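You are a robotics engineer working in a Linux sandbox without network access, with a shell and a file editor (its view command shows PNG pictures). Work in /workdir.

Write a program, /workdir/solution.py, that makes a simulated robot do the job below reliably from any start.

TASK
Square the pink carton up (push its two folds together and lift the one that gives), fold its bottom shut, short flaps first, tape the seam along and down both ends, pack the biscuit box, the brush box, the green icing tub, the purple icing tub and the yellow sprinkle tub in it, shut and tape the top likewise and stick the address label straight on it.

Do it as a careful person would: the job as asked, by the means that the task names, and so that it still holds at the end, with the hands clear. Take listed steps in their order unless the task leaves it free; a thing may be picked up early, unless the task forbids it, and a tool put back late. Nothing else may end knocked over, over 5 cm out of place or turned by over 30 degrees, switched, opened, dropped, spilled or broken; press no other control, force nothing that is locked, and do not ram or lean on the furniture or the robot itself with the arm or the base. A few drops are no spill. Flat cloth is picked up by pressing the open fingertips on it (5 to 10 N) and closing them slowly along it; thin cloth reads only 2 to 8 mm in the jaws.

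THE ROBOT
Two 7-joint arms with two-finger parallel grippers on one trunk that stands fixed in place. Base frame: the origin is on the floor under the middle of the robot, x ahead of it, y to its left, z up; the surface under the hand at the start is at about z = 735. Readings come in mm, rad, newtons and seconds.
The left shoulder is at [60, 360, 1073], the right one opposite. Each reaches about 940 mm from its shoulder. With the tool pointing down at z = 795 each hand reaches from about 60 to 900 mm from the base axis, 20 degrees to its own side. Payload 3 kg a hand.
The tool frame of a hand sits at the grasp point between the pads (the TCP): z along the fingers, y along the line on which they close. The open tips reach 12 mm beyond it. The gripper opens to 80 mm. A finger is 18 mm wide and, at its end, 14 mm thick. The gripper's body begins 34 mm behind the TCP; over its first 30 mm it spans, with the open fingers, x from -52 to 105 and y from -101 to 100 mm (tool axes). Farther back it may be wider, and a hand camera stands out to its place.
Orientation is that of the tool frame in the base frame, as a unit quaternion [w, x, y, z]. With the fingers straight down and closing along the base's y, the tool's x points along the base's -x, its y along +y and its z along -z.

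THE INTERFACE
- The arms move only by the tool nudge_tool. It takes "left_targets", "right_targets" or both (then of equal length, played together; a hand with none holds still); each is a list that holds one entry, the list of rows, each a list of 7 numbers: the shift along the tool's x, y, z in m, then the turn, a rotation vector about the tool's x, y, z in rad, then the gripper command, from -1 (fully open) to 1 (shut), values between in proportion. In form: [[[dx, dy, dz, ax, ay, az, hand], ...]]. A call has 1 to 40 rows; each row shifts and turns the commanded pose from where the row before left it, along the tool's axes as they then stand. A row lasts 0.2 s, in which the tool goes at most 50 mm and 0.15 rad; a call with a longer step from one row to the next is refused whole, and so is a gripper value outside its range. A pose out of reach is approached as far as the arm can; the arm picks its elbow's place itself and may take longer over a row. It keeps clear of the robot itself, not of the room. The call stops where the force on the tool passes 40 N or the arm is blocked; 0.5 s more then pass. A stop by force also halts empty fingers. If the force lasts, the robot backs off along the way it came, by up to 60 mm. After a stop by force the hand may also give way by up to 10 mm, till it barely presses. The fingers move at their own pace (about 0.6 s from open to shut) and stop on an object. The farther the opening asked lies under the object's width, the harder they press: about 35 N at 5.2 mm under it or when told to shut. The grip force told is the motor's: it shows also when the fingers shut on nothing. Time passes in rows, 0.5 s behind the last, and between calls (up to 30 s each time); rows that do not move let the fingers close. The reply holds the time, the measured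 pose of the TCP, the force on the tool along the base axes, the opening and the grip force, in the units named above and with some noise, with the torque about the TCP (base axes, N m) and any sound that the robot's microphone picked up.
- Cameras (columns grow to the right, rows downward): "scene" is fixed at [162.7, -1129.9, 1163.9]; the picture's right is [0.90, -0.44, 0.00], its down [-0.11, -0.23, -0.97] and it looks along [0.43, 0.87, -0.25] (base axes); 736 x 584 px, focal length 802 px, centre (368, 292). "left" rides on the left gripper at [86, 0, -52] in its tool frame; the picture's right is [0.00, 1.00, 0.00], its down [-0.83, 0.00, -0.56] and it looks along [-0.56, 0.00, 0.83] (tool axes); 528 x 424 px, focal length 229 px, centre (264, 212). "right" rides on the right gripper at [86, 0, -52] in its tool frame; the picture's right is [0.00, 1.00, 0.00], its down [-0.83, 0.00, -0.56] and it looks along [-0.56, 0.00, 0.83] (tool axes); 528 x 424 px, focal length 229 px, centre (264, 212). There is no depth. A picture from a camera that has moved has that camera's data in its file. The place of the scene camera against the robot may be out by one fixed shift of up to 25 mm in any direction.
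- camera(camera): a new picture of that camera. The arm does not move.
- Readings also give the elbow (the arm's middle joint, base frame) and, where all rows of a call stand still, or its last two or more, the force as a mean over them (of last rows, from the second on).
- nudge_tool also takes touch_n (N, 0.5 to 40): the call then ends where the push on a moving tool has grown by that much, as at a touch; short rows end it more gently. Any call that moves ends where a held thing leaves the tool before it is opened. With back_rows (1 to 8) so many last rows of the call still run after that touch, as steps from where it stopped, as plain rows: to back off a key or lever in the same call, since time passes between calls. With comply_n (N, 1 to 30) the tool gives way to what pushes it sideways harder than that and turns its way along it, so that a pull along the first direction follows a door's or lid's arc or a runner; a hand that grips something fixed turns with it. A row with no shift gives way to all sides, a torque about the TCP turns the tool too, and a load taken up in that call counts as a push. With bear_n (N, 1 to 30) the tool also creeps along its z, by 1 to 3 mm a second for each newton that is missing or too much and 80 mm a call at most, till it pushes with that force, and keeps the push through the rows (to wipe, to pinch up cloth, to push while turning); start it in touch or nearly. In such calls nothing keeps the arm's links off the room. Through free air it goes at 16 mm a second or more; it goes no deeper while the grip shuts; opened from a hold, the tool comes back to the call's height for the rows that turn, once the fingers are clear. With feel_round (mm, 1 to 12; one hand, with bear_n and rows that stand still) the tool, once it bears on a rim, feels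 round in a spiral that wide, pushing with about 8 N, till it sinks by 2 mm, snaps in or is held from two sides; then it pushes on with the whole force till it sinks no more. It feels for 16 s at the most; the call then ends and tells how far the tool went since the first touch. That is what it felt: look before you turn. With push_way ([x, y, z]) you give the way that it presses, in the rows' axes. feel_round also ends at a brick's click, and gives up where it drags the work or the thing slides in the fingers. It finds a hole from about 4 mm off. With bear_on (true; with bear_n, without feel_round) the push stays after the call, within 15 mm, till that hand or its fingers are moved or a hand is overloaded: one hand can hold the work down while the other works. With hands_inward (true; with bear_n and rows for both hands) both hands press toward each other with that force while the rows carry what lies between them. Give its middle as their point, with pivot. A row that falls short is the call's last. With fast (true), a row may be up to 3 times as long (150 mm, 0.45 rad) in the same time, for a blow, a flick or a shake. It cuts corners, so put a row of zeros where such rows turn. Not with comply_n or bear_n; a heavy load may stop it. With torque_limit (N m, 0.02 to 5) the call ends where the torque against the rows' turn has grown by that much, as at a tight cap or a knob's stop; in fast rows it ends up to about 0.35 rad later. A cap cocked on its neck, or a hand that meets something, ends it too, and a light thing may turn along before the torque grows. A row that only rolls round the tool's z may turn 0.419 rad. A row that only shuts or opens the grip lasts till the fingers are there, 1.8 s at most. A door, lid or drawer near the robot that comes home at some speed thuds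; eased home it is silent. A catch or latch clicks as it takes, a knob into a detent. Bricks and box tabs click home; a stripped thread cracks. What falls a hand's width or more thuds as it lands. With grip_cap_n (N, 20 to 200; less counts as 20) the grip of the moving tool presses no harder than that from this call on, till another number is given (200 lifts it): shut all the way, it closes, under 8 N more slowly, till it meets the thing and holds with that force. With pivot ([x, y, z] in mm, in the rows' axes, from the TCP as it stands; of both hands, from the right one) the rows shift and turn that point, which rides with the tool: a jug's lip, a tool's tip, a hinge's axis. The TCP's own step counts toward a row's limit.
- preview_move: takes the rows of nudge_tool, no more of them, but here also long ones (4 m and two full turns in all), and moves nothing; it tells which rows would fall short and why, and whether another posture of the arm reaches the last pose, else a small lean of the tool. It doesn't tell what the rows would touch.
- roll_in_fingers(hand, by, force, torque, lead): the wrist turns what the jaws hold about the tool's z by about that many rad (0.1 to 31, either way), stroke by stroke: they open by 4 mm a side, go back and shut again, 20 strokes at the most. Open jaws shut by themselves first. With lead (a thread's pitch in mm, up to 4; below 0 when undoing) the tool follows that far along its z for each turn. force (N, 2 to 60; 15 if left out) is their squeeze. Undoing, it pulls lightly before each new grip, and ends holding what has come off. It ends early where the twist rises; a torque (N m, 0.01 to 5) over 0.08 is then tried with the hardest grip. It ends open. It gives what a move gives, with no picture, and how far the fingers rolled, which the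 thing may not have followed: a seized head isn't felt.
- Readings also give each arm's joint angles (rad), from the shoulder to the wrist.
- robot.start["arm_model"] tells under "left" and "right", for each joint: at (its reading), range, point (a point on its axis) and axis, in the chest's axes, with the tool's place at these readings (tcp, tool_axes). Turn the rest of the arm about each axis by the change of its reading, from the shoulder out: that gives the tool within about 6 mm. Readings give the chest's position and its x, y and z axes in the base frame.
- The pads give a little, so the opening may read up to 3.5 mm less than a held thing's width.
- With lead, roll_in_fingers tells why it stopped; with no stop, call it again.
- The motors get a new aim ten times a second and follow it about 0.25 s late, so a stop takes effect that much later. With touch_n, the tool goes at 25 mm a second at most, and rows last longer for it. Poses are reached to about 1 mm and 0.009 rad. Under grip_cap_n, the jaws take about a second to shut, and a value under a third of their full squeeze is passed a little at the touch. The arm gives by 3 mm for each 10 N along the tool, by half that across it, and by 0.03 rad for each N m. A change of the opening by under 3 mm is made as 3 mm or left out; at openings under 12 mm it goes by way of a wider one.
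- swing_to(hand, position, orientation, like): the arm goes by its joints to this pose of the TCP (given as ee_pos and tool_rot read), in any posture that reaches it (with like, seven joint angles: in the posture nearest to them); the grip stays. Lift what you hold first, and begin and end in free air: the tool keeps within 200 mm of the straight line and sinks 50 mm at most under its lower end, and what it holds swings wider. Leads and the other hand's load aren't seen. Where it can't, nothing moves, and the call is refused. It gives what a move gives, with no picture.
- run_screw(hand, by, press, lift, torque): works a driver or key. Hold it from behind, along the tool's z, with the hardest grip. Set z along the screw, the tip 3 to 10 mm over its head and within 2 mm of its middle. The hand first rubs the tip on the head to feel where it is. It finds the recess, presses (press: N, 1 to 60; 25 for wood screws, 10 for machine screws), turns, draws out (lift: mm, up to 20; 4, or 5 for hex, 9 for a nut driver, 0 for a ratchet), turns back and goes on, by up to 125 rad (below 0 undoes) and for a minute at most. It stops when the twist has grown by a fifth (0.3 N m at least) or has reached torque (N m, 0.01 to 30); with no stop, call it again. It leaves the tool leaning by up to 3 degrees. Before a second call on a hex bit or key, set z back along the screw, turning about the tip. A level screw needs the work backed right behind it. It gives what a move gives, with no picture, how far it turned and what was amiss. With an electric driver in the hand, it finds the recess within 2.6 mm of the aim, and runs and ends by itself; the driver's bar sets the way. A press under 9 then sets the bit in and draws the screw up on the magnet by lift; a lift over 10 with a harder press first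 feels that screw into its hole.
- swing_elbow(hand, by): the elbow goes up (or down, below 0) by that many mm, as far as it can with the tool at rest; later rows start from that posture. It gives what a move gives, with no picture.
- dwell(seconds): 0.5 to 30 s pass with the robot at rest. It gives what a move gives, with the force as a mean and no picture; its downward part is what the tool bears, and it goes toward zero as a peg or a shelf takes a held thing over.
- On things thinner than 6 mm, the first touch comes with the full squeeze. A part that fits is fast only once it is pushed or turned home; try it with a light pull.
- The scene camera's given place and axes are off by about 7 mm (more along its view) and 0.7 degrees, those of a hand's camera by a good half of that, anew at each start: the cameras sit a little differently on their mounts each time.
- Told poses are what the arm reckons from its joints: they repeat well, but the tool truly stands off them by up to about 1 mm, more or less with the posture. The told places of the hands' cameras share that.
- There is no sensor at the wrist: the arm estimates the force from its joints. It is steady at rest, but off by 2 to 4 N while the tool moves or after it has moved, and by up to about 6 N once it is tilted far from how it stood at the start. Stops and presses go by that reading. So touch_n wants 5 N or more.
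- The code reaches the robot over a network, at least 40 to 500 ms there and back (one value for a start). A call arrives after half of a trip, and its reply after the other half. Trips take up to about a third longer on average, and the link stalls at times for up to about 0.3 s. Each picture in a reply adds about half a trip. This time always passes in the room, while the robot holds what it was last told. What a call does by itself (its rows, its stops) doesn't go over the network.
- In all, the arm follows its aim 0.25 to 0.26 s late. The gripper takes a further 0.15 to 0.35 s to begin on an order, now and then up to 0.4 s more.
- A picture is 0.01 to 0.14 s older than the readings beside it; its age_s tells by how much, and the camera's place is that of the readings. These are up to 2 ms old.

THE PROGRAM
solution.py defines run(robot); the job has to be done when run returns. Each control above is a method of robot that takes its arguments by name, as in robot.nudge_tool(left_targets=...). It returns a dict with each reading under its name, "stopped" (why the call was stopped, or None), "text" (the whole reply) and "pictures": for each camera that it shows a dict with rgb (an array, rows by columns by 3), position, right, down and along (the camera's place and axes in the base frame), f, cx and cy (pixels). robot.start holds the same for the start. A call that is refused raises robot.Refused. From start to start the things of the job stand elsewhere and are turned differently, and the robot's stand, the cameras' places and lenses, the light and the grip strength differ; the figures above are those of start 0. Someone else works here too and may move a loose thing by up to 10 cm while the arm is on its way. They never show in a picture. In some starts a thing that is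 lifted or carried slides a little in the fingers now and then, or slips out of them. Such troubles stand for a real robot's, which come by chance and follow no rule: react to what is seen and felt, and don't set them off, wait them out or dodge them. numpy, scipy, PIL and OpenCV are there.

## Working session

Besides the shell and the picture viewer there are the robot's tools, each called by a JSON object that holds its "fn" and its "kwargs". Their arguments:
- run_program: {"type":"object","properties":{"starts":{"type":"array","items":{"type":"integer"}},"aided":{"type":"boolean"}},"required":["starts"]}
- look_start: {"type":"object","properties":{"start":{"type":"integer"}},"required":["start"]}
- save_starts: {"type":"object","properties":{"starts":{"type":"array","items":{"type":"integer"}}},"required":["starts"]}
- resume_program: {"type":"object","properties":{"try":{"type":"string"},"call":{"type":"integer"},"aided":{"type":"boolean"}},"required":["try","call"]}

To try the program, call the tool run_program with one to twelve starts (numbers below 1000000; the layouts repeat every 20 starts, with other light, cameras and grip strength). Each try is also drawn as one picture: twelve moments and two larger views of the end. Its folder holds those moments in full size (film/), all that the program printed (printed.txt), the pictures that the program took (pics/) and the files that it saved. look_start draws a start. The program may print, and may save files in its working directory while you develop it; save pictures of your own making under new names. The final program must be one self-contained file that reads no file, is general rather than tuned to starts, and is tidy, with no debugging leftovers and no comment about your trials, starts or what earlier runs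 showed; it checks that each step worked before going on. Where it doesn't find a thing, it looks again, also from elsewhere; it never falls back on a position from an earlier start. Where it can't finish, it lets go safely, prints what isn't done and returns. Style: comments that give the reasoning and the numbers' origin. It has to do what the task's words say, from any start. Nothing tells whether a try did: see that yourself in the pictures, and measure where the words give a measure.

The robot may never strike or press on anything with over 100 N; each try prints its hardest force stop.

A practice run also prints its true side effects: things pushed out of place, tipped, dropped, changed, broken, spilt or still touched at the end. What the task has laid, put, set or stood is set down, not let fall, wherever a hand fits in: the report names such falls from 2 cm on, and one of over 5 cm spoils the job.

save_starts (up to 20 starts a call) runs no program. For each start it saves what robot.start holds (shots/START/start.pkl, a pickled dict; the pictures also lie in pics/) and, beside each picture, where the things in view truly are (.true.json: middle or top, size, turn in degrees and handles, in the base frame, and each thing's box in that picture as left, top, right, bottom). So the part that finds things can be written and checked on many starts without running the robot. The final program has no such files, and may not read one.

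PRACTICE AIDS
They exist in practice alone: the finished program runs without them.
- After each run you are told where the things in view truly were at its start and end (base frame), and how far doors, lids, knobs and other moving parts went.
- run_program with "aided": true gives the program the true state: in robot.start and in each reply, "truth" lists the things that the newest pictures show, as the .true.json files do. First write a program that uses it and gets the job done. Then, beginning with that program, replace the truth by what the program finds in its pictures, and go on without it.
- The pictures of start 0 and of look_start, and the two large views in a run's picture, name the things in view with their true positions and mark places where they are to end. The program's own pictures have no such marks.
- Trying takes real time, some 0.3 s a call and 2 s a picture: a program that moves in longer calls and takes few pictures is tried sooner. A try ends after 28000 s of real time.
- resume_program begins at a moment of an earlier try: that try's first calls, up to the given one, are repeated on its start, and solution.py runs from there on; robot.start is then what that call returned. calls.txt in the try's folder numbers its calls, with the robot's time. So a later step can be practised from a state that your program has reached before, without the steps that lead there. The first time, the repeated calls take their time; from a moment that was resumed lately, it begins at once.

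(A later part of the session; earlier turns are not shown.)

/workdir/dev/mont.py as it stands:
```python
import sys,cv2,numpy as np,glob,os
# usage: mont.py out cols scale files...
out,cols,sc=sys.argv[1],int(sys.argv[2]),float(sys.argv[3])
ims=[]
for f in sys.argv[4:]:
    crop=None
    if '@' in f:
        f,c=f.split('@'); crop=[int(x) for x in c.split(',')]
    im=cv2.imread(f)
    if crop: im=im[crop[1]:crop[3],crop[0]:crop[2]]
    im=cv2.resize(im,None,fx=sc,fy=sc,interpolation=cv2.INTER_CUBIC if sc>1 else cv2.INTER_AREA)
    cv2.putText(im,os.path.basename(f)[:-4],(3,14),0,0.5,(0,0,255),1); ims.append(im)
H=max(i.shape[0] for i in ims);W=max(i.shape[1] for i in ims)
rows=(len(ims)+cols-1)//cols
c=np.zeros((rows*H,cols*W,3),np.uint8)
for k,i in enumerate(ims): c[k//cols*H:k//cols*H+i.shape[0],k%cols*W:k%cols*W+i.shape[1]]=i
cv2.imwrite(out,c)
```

View /tmp/m.png

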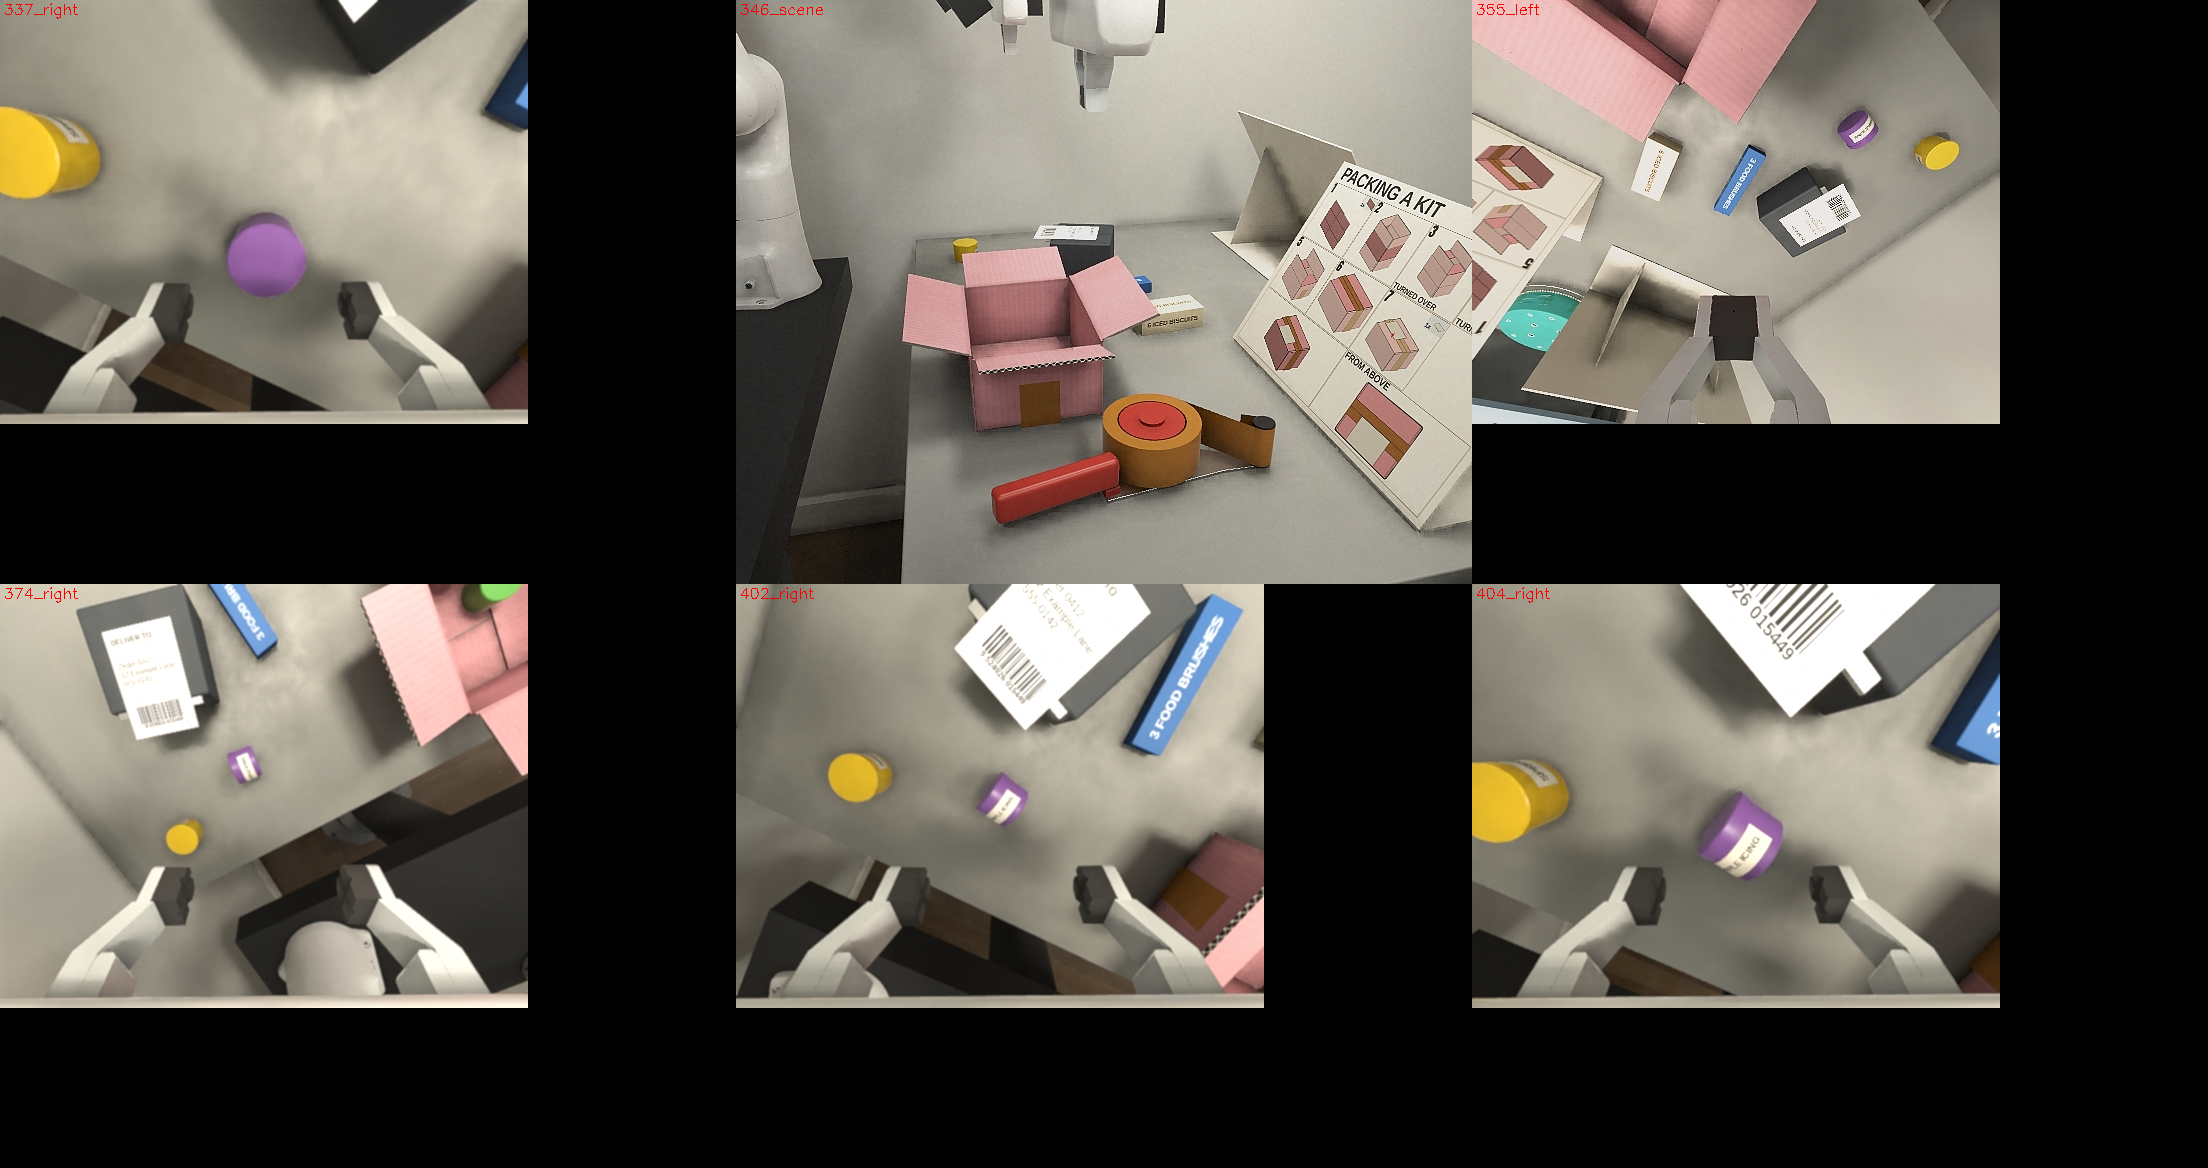

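```bash
cd /workdir; grep -B6 -A14 "PRINT.*gun has slipped" runs/088_start319/log.txt | grep -v "find [gpybl]" | cut -c1-210; grep -B8 -A3 "PRINT.*gun has slipped" runs/088_start314/log.txt | cut -c1-160; cd runs/088_start319/pics; f=$(ls | grep scene.png | awk -F_ '$1>560' | head -3); echo $f; python3 ../../../dev/mont.py /tmp/m.png 3 0.8 $(ls *_scene.png | tail -1) $(ls *_right.png | tail -1) ../../075_start110/pics/$(ls ../../075_start110/pics | grep scene.png | tail -1)
```

```text
   ready score 0.1
#525 934s travel<ready L[ 580  420 1200] F[ 1 -1 -1] w79.9
#526 941s down_left_wall<lay R[ 431 -264 1148] F[-2  3 -3] w22.0
#527 946s travel<ready R[ 540 -292 1014] F[-2  0 -1] w22.0
   #529 held tape gun [-1.2  2.  -1.3] 0.81/26 true [-1.8 -0.9  1.5]
   >> the tape gun has slipped out of the hand
PRINT While taping the top: the tape gun has slipped out of the hand.
#530 949s lift<withdraw R[ 542 -291  944] F[0 1 0] w0.0
#531 951s travel<ready L[ 480  300 1140] F[0 0 0] w79.9
#532 953s travel<ready R[ 480 -300 1140] F[-1  2  1] w0.0
   #535 carton [446. -43.  87.   1.  92.  92.  90.  90.] 0.77/417 err [ 1.4 -1.8  0.2 -0. ] true [95. 94. 90. 90.] 
   #535 find tape gun None 0.04/11 0.15/35 0.24/34 0.12/28 0.24/35 0.24/35 0.10/21 0.06/7 0.20/22 0.22/25 0.18/20 0.18/20 0.10/9 0.15/15 0.00/0
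#536 958s travel<ready L[ 430  147 1110] F[ 2 -1  0] w79.9
#537 960s travel<ready R[ 430 -233 1110] F[-2  0  2] w0.0
   #539 find tape gun None 0.05/23 0.10/42 0.16/38 0.17/39 0.07/32 0.08/27 0.17/39 0.07/8 0.08/9 0.09/11 0.11/8 0.07/9 0.08/9 0.04/5 0.33/28 0.02/2 0.33/28 0.01/1 0.36/30 0.21/15 0.04/2 0.06/7 0.20/22 0.22/25 0
#540 968s travel<ready L[ 536  148 1080] F[ 0 -2 -1] w79.9
#541 971s travel<ready R[ 536 -233 1081] F[-4  2  0] w0.0
   #543 find tape gun None 0.08/44 0.10/52 0.16/58 0.12/60 0.16/55 0.16/58 0.09/50 0.15/16 0.19/20 0.17/19 0.34/37 0.18/20 0.19/20 0.17/19 0.00/0 0.07/8 0.08/9 0.09/11 0.11/8 0.07/9 0.08/9 0.04/5 0.33/28 0.02/2
#544 978s travel<ready L[ 576  207 1170] F[ 0 -1 -1] w79.9
#545 980s travel<ready R[ 576 -293 1170] F[-2  2  0] w0.0
   #125 find tape gun [ 364. -422.   10.] 0.84/133 err [-0.5 -3.2  0.3] BAD
#126 229s close_in<take_gun R[ 419 -413  818] F[0 0 1] w50.0
   #127 find tape gun [ 367. -422.   10.] 0.84/130 err [ 2.2 -2.9  0.2] 
#128 230s take_gun<seal R[ 422 -413  793] F[-1 -1  0] w50.0
#129 232s take_gun<seal R[ 422 -413  763] F[0 1 2] w50.0
#130 234s jaws<take R[ 422 -413  763] F[0 1 2] w22.0
#131 236s take_gun<seal R[ 421 -413  783] F[ 0  0 -4] w22.0
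   >> the tape gun has slipped out of the hand
PRINT While taping the bottom: the tape gun has slipped out of the hand.
#132 240s lift<withdraw R[ 421 -413 1038] F[0 0 0] w0.0
#133 242s travel<ready R[ 480 -300 1140] F[ 0 -1  0] w0.0
   #136 carton [440. -77.  91.  -1.  92.  92.  45.  48.] 0.84/406 err [ 1.4 -1.1 -0.3 -0. ] true [91. 94. 44. 47.] 
564_scene.png 570_scene.png 591_scene.png
```

View /tmp/m.png

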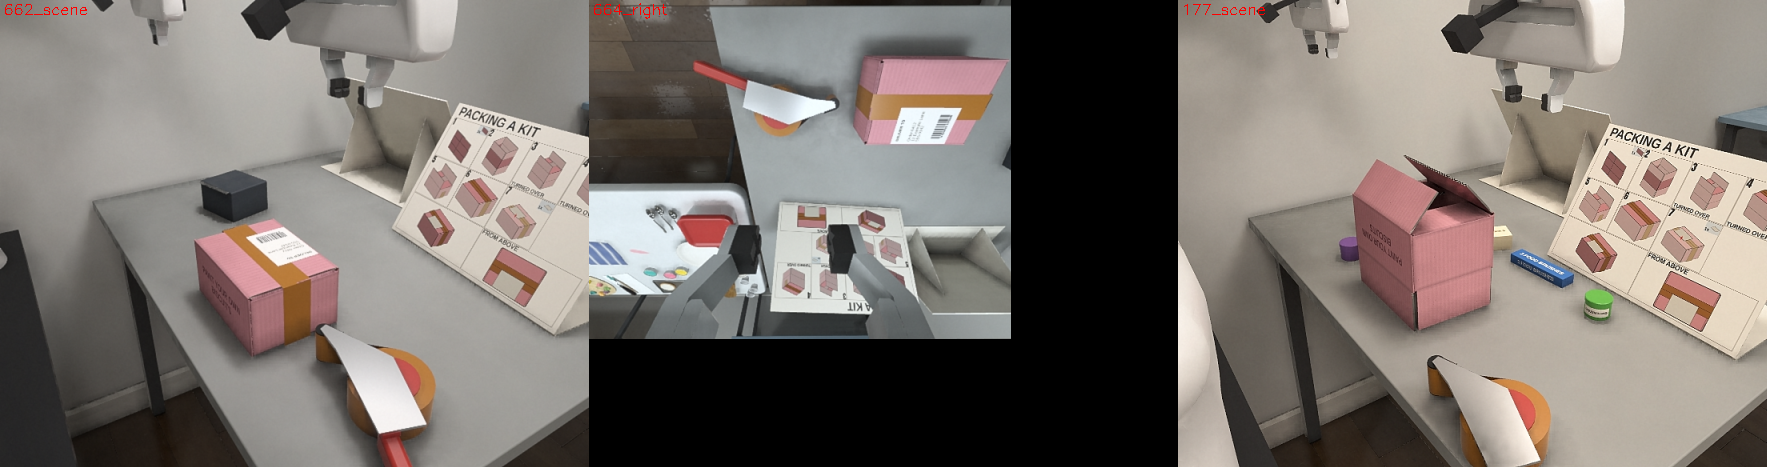

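```bash
cd /workdir; wc -l src/*; ls dev | head -80; cat /tmp/sub.py
```

```text
   108 src/a_base.py
   424 src/b_arm.py
    80 src/c_things.py
   296 src/c_vision.py
   189 src/d_eyes.py
   127 src/e_stand.py
   146 src/f_flaps.py
   149 src/g_carry.py
   269 src/h_tape.py
   181 src/i_pack.py
   118 src/j_label.py
    49 src/k_main.py
   105 src/z_dev.py
  2241 total
b.sh
col.py
data.py
dip.py
dip2.py
e1.py
e10.py
e11.py
e12.py
e13.py
e14.py
e15.py
e16.py
e17.py
e18.py
e2.py
e20.py
e21.py
e22.py
e23.py
e24.py
e25.py
e26.py
e27.py
e28.py
e29.py
e3.py
e30.py
e31.py
e32.py
e33.py
e34.py
e35.py
e4.py
e5.py
e6.py
e7.py
e8.py
e9.py
esq.py
esq2.py
ev.py
ev2.py
fake.py
final_v1.py
flap0.py
gun0.py
hs.py
kin.py
kin2.py
last.sh
lay.py
lib0.py
maps.py
model0.py
mont.py
move0.py
off.py
off2.py
old
old_e_stand.py
pic.sh
plan0.py
rect.py
rep.py
scan1.py
stand0.py
t1.py
t2.py
t3.py
t4.py
t5.py
t6.py
tp.py
tr.sh
truths.py
undef.py
v1.py
v10.py
v2.py
def sub(f,a,b):
    f='/workdir/src/'+f if '/' not in f else f
    s=open(f).read(); assert s.count(a)==1,(f,a,s.count(a)); open(f,'w').write(s.replace(a,b))
```

```bash
cd /workdir; cat src/i_pack.py src/k_main.py src/c_things.py
```

```text
# ---------------------------------------------------------------- packing

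# The short flaps are bent far into the carton to make them stay, which leaves the goods only the middle 60 mm
# of its length: three tubs on the floor, the biscuit box across them and the brush box on top. The hand is
# nearly as long as the opening, so it dips in tilted and leans its camera clear of the rim.
# `bite` is the TCP's height as a thing is taken and `depth` as it is let go, both above the work top: taken by its
# top, a thing hangs as deep into the carton as can be.
Berth = namedtuple('Berth', 'along across bite depth tilt lean')
BERTHS = dict(zip(GOODS, (Berth(-14, 36, 37, 61, 14, 20), Berth(-14, -36, 37, 61, 14, 20), Berth(18, 0, 37, 61, 14, 14),
                          Berth(0, 0, 32, 75, 0, 14), Berth(0, 0, 15, 93, 0, 0))))


def pick_way(name, place, turn, more_lean=0):
    pose = vec(*place[:2], TABLE + BERTHS[name].bite), leaning(rot(Z, place[2] + turn) @ X, -BERTHS[name].lean - more_lean)
    drawn_back = np.clip(place[0] - 720, 0, 150) * X       # far out, the arm does not reach as high
    return [shifted(pose, 240 * Z - drawn_back), *(shifted(pose, Z * rise) for rise in (140, 45, 0))]


def stow_way(name, box, side):
    berth = BERTHS[name]
    R = rot(np.cross(box.s * (np.sign(berth.along) or 1), Z), berth.tilt) @ leaning(box.f * side, -berth.lean)
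    return [(box.foot(up) + berth.along * box.s + berth.across * box.f, R) for up in (265, 165, berth.depth)]


def stow_side(b, name, hand):
    """To which side of the carton the hand's camera is best turned, as (score, side)."""
    sides = [np.sign(BERTHS[name].across)] if BERTHS[name].across else (-1, 1)
    return max((b.score({hand: stow_way(name, b.box, side)}, alone=True), side) for side in sides)


def picks(b, name, box, place=None):
    """Turns at which the hand fits over the thing, as (room, turn), roomiest first."""
    length, width, _, _ = GOODS[name]
    place, blocks = b.places[name] if place is None else place, b.clutter(name)
    if box:                                                # with its splayed flaps
        blocks += [(*box.rim[:2], box.yaw, *halves, box.rim[2] + 35, 0) for halves in ((END + 72, 78), (END, 78 + 72))]
    return sorted(((min(gap_to_blocks(hand_balls(pick_way(name, place, turn)[3:], width + 18), blocks), 15), turn)
                   for turn in range(0, 360, 15 if length == width else 180)), reverse=True)


def draw_out(b, name):
    """Slides a box clear where something tall beside it leaves no room for the hand's body.

    For that the fingers stand in line with the box, so that the body is no wider than it.
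    """
    length, width, height, _ = GOODS[name]
    blocks = b.clutter(name) + b.blocks['carton']

    def way_for(place, turn):
        pose = vec(*place[:2], TABLE + height + TIP), rot(Z, place[2] + turn) @ DOWN
        return [shifted(pose, Z * rise) for rise in (220, 0)]

    def merit(move, turn):
        here, there = b.places[name], b.places[name] + move
        room = min(gap_to_blocks(hand_balls(way_for(here, turn)[1:] + way_for(there, turn)[1:], 60), blocks),
                   gap_to_blocks(outline(cuboid(there, length, width, 9, 9)[[0, 2, 6, 4]]), blocks))
        return (min(room, 8) + picks(b, name, None, there)[0][0] + picks(b, name, b.box, there)[0][0] / 4
                - np.linalg.norm(move) / 12)

    moves = [vec(dx, dy, 0) for dx in range(-60, 21, 20) for dy in range(-60, 61, 20)]
    move, turn = max(((move, turn) for move in moves for turn in (90, -90)), key=lambda choice: merit(*choice))
    hand = max(HANDS, key=lambda hand: b.score({hand: way_for(b.places[name], turn)}, alone=True))
    b.park(other(hand))
    b.ready({hand: way_for(b.places[name], turn)}, 60)
    start = close_in(b, hand, name, lambda place: way_for(place, turn))[1]
    b.drag(hand, start, shifted(start, move))
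    note(b, name, b.places[name] + move)
    if not find(b, name, look(b, hand)):
        raise Trouble(f'the {name} is not seen')


def make_way(b):
    """Slides the carton away from the next of the goods where the hand does not fit between."""
    waiting = [name for name in GOODS if name not in b.packed]

    def merit(box):
        passed = [Box(x, y, 90, True) for x, y in ((box.rim[0], b.box.rim[1]), box.rim[:2])]
        if min(gap_to_blocks(footprint(at), b.clutter()) for at in passed) < 8:
            return -np.inf
        rooms = [min(picks(b, name, box)[0][0], 10) for name in waiting]
        return 2 * rooms[0] + sum(rooms) - np.abs(box.rim - b.box.rim).sum() / 25

    if picks(b, waiting[0], b.box)[0][0] < 8:
        x, y, _ = b.box.rim
        xs = [x, *np.arange(x - 25, max(b.edge + 70, 320), -25)]
        shove(b, max((Box(x, y + dy, 90, True) for x in xs for dy in range(-100, 101, 25)), key=merit))


def best_pick(b, name):
    """The hand, its turn and its added lean for taking a thing. Each degree of lean gains some 3 mm of reach."""
    choices, turns = [], picks(b, name, b.box)
    for hand in HANDS:
        stowing = stow_side(b, name, hand)[0]
        for (room, turn), more_lean in product(turns, (0, 8, 16) if b.places[name][0] > 750 else (0,)):
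            way = pick_way(name, b.places[name], turn, more_lean)
            if room >= min(turns[0][0] - 3, 8) and (options := b.options({hand: way}, alone=True)):
                ease = min(options[0][0], stowing, 0.3)
                q = options[0][1][hand]
                # An elbow that is swung far aside sweeps the hand wide on the way.
                swing = np.abs(q - b.get(hand, 'joint angles')).max() + 8 * max(abs(q[1] * np.sin(q[2])) - 0.4, 0)
                # The leaflet leans back right behind the goods, so the hand should reach little past them.
                past = (hand_balls(way[3:], GOODS[name][1] + 18) - np.r_[way[3][0], 0]) @ vec(1, 0, -0.5, 1)
                merit = ease + 3 * min(ease - 0.1, 0) + room / 30 - swing / 50 - past.max() / 250 - more_lean / 35
                choices.append((merit, hand, turn, more_lean))
    if not choices:
        raise Trouble(f'the {name} is out of reach')
    return max(choices)[1:]


def fetch(b, name):
    length, width, height, _ = GOODS[name]
    for _ in range(3):
        if length > width and picks(b, name, None)[0][0] < 5:
            draw_out(b, name)
    make_way(b)
    hand, *how = best_pick(b, name)
    # The label's free end hides what stands under it, and would stick to it: that is come at, and drawn out, at a slant.
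    overhung = gap_to_blocks(vec(*b.places[name][:2], TABLE, width / 2)[None], b.blocks['label']) < 0
    back = overhung * rot(Z, b.places['label'][2]) @ -X

    def way_for(place):
        return [shifted(pose, back * by) for pose, by in zip(pick_way(name, place, *how), (150, 120, 85, 0))]

    b.park(other(hand))
    b.ready({hand: way_for(b.places[name])}, width + 18)
    way = close_in(b, hand, name, way_for)
    b.move(hand, way[2])
    if b.move(hand, way[3], step=5, touch_n=8) and b.aim[hand][0][2] > way[3][0][2] + 3:
        raise Trouble(f'the hand meets something above the {name}')
    balls = [[x * (length - width), 0, BERTHS[name].bite - height / 2, 0.65 * max(width, height)] for x in (-0.5, 0, 0.5)]
    b.take(hand, name, width, np.array(balls))
    b.move(hand, *way[2::-1], step=25)


def stow(b, hand):
    name = b.held[hand].name
    width, side = GOODS[name][1], stow_side(b, name, hand)[1]
    b.check_hold(hand)
    b.ready({hand: stow_way(name, b.box, side)})
    way = stow_way(name, see_carton(b), side)
    b.move(hand, *way[:2])
    b.check_hold(hand)
    b.move(hand, shifted(way[2], 50 * Z), step=15)
    if b.move(hand, way[2], step=5, touch_n=7) and b.aim[hand][0][2] > way[2][0][2] + 24:
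        raise Trouble(f'the {name} does not go in')
    b.let_go(hand, width + 8)
    b.move(hand, way[1], step=15)
    b.move(hand, way[0])


def lies_inside(b, name, views):
    """Whether a good part of the thing's top is seen in the carton; walls and shade may hide the rest."""
    length, width, height, colour = GOODS[name]
    berth = BERTHS[name]
    level = b.box.foot(min(berth.depth - berth.bite, 6 if length == width else 99) + height)
    points = level + grid(np.arange(-96, 97, 4), np.arange(-68, 69, 4), 0) @ rot(Z, b.box.yaw).T
    return max(np.prod(view.share(colour, points)) for view in views) * 4 * 4 > 0.15 * length * width


def pack(b, name):
    if not b.held:
        # What has slipped out of the hand and is not seen on the work top may have dropped in.
        if name not in b.blocks or b.box.surrounds(b.places[name]):
            b.home()
            if lies_inside(b, name, look(b, *HANDS)):
                b.blocks.pop(name, None)
                return b.packed.append(name)
        fetch(b, name)
    hand, = b.held
    stow(b, hand)
    if not lies_inside(b, name, look(b, hand)):
        raise Trouble(f'the {name} is not seen in the carton')
    b.packed.append(name)


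def shut_top(b):
    if max(b.box.flaps.values()) < -30:
        shove(b, work_place(b, True))
    shut(b)


# ---------------------------------------------------------------- the job

STEPS = (('finding the things', survey), ('squaring the carton up', square_up), ('standing it bottom up', upend),
         ('folding the bottom shut', shut), ('taping the bottom', seal), ('turning the carton over', turn_over),
         ('opening its top out', open_out), *((f'packing the {name}', partial(pack, name=name)) for name in GOODS),
         ('folding the top shut', shut_top), ('taping the top', seal), ('sticking the label on', stick_label))
TRIES = 6                        # each step looks at how things stand and does only what is still missing


def give_up(b):
    """Sets down what is still held, where it was taken, and rests the hands."""
    for hand, (name, _, grip) in list(b.held.items()):
        if name == 'tape gun':
            put_gun_back(b)
        else:
            b.ready({hand: [shifted(grip, 200 * Z), grip]})
            b.move(hand, shifted(grip, 30 * Z), step=20)
            b.move(hand, grip, step=5, touch_n=7)
            b.let_go(hand, min(b.get(hand, 'grip_width') + 16, 80))
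            b.shift(hand, 200 * Z, step=20)
    b.home()


def carry_out(b, words, step):
    for tried in range(TRIES):
        try:
            if tried and step is not survey and not b.held:
                survey(b)
            step(b)
            return True
        except Trouble as trouble:
            print(f'While {words}: {trouble}.')
            b.withdraw()
    return False


def run(robot):
    b = Bot(robot)
    for k, (words, step) in enumerate(STEPS):
        if not carry_out(b, words, step):
            print('Not done: ' + ', '.join(words for words, _ in STEPS[k:]) + '.')
            try:
                give_up(b)
            except Trouble as trouble:
                print(f'While clearing the hands: {trouble}.')
            return
    print('The carton is packed, taped and labelled.')

# ---------------------------------------------------------------- the things' shapes

TABLE = 735                      # height of the work top
LENGTH, WIDTH, WALL = 210, 150, 101      # the carton between its creases
FLAP, CARD = 75, 3
FLAT = 2                         # the angle that the card's thickness leaves between the walls of the flat carton
END = LENGTH / 2 + CARD          # from the carton's middle to the outside of an end wall
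SIDES = ('left', 'right', 'far', 'near')   # the standing carton's flaps, as the robot sees them
# Length, width, height and colour of the goods, in the order of packing.
GOODS = {'green icing tub': (48, 48, 36, 'green'), 'purple icing tub': (48, 48, 36, 'purple'),
         'yellow sprinkle tub': (48, 48, 36, 'yellow'), 'biscuit box': (105, 52, 34, 'cream'),
         'brush box': (140, 34, 20, 'blue')}
LABEL_LENGTH, LABEL_WIDTH, FEEDER_TOP = 114, 76, TABLE + 75
TIP = 12.4                       # a fingertip's reach beyond the TCP; it is 18 wide


class Tube:
    """The carton lying on its front wall, flat or opened to the angle `theta`.

    `fold` is the middle of its left fold, `u` points to the right one and `v` toward the top flaps.
    """

    def __init__(self, x, y, yaw, theta):
        self.fold, self.yaw, self.theta = vec(x, y, TABLE), yaw, theta
        self.u = vec(cosd(yaw), sind(yaw), 0)
        self.v = np.cross(Z, self.u)

    def numbers(self):
        return vec(*self.fold[:2], self.yaw, self.theta)

    def blocks(self):
        reach = LENGTH + WIDTH * cosd(self.theta)
        return [(*(self.fold + reach / 2 * self.u)[:2], self.yaw, max(reach, LENGTH) / 2 + CARD, WALL / 2 + FLAP,
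                 TABLE + 2 * CARD + WIDTH * sind(self.theta), 0)]


class Box:
    """The standing carton.

    `rim` is the middle between the upper long creases, `s` points along the seam to the left and `f`
    across it, away from the robot. `skew` is how far the end walls are turned from square, and `flaps`
    tells how far each upper flap is folded in (0 upright, 90 shut), by the way it lies from the middle.
    """

    def __init__(self, x, y, yaw, upright, skew=0.0, flaps=(0, 0, 0, 0)):
        self.upright, self.skew, self.flaps = upright, skew, dict(zip(SIDES, flaps))
        self.rim = vec(x, y, TABLE + WALL + (CARD if upright else FLAP + 0.5))
        self.yaw = wrap(yaw - 90, 180) + 90
        self.s = vec(cosd(self.yaw), sind(self.yaw), 0)
        self.f = np.cross(self.s, Z)
        self.top = self.rim + CARD * Z

    def numbers(self):
        return vec(*self.rim[:2], self.yaw, self.skew, *self.flaps.values())

    def foot(self, height):
        return vec(*self.rim[:2], TABLE + height)

    def surrounds(self, place):
        off = vec(*place[:2], 0) - self.rim
        return abs(off @ self.s) < LENGTH / 2 and abs(off @ self.f) < WIDTH / 2

    def blocks(self):
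        def out(*sides):
            return max(CARD, *(-FLAP * sind(self.flaps[side]) for side in sides))

        top = self.rim[2] + max(CARD, *(FLAP * cosd(self.flaps[side]) + CARD for side in SIDES))
        return [(*self.rim[:2], self.yaw, LENGTH / 2 + out('left', 'right'), WIDTH / 2 + CARD, top, 0),
                (*self.rim[:2], self.yaw, END, WIDTH / 2 + out('far', 'near'), top, 0)]


def tip_pose(point, R, edge):
    """The pose that puts a fingertip's edge (+1: the one on the camera's side) on a point."""
    return point - R @ vec(9 * edge, 0, TIP), R


def leaning(out, lean):
    """Fingers down, the hand leaning by this much toward `out`, with its camera on that side."""
    return frame(-Z * cosd(lean) - out * sind(lean), out)
```

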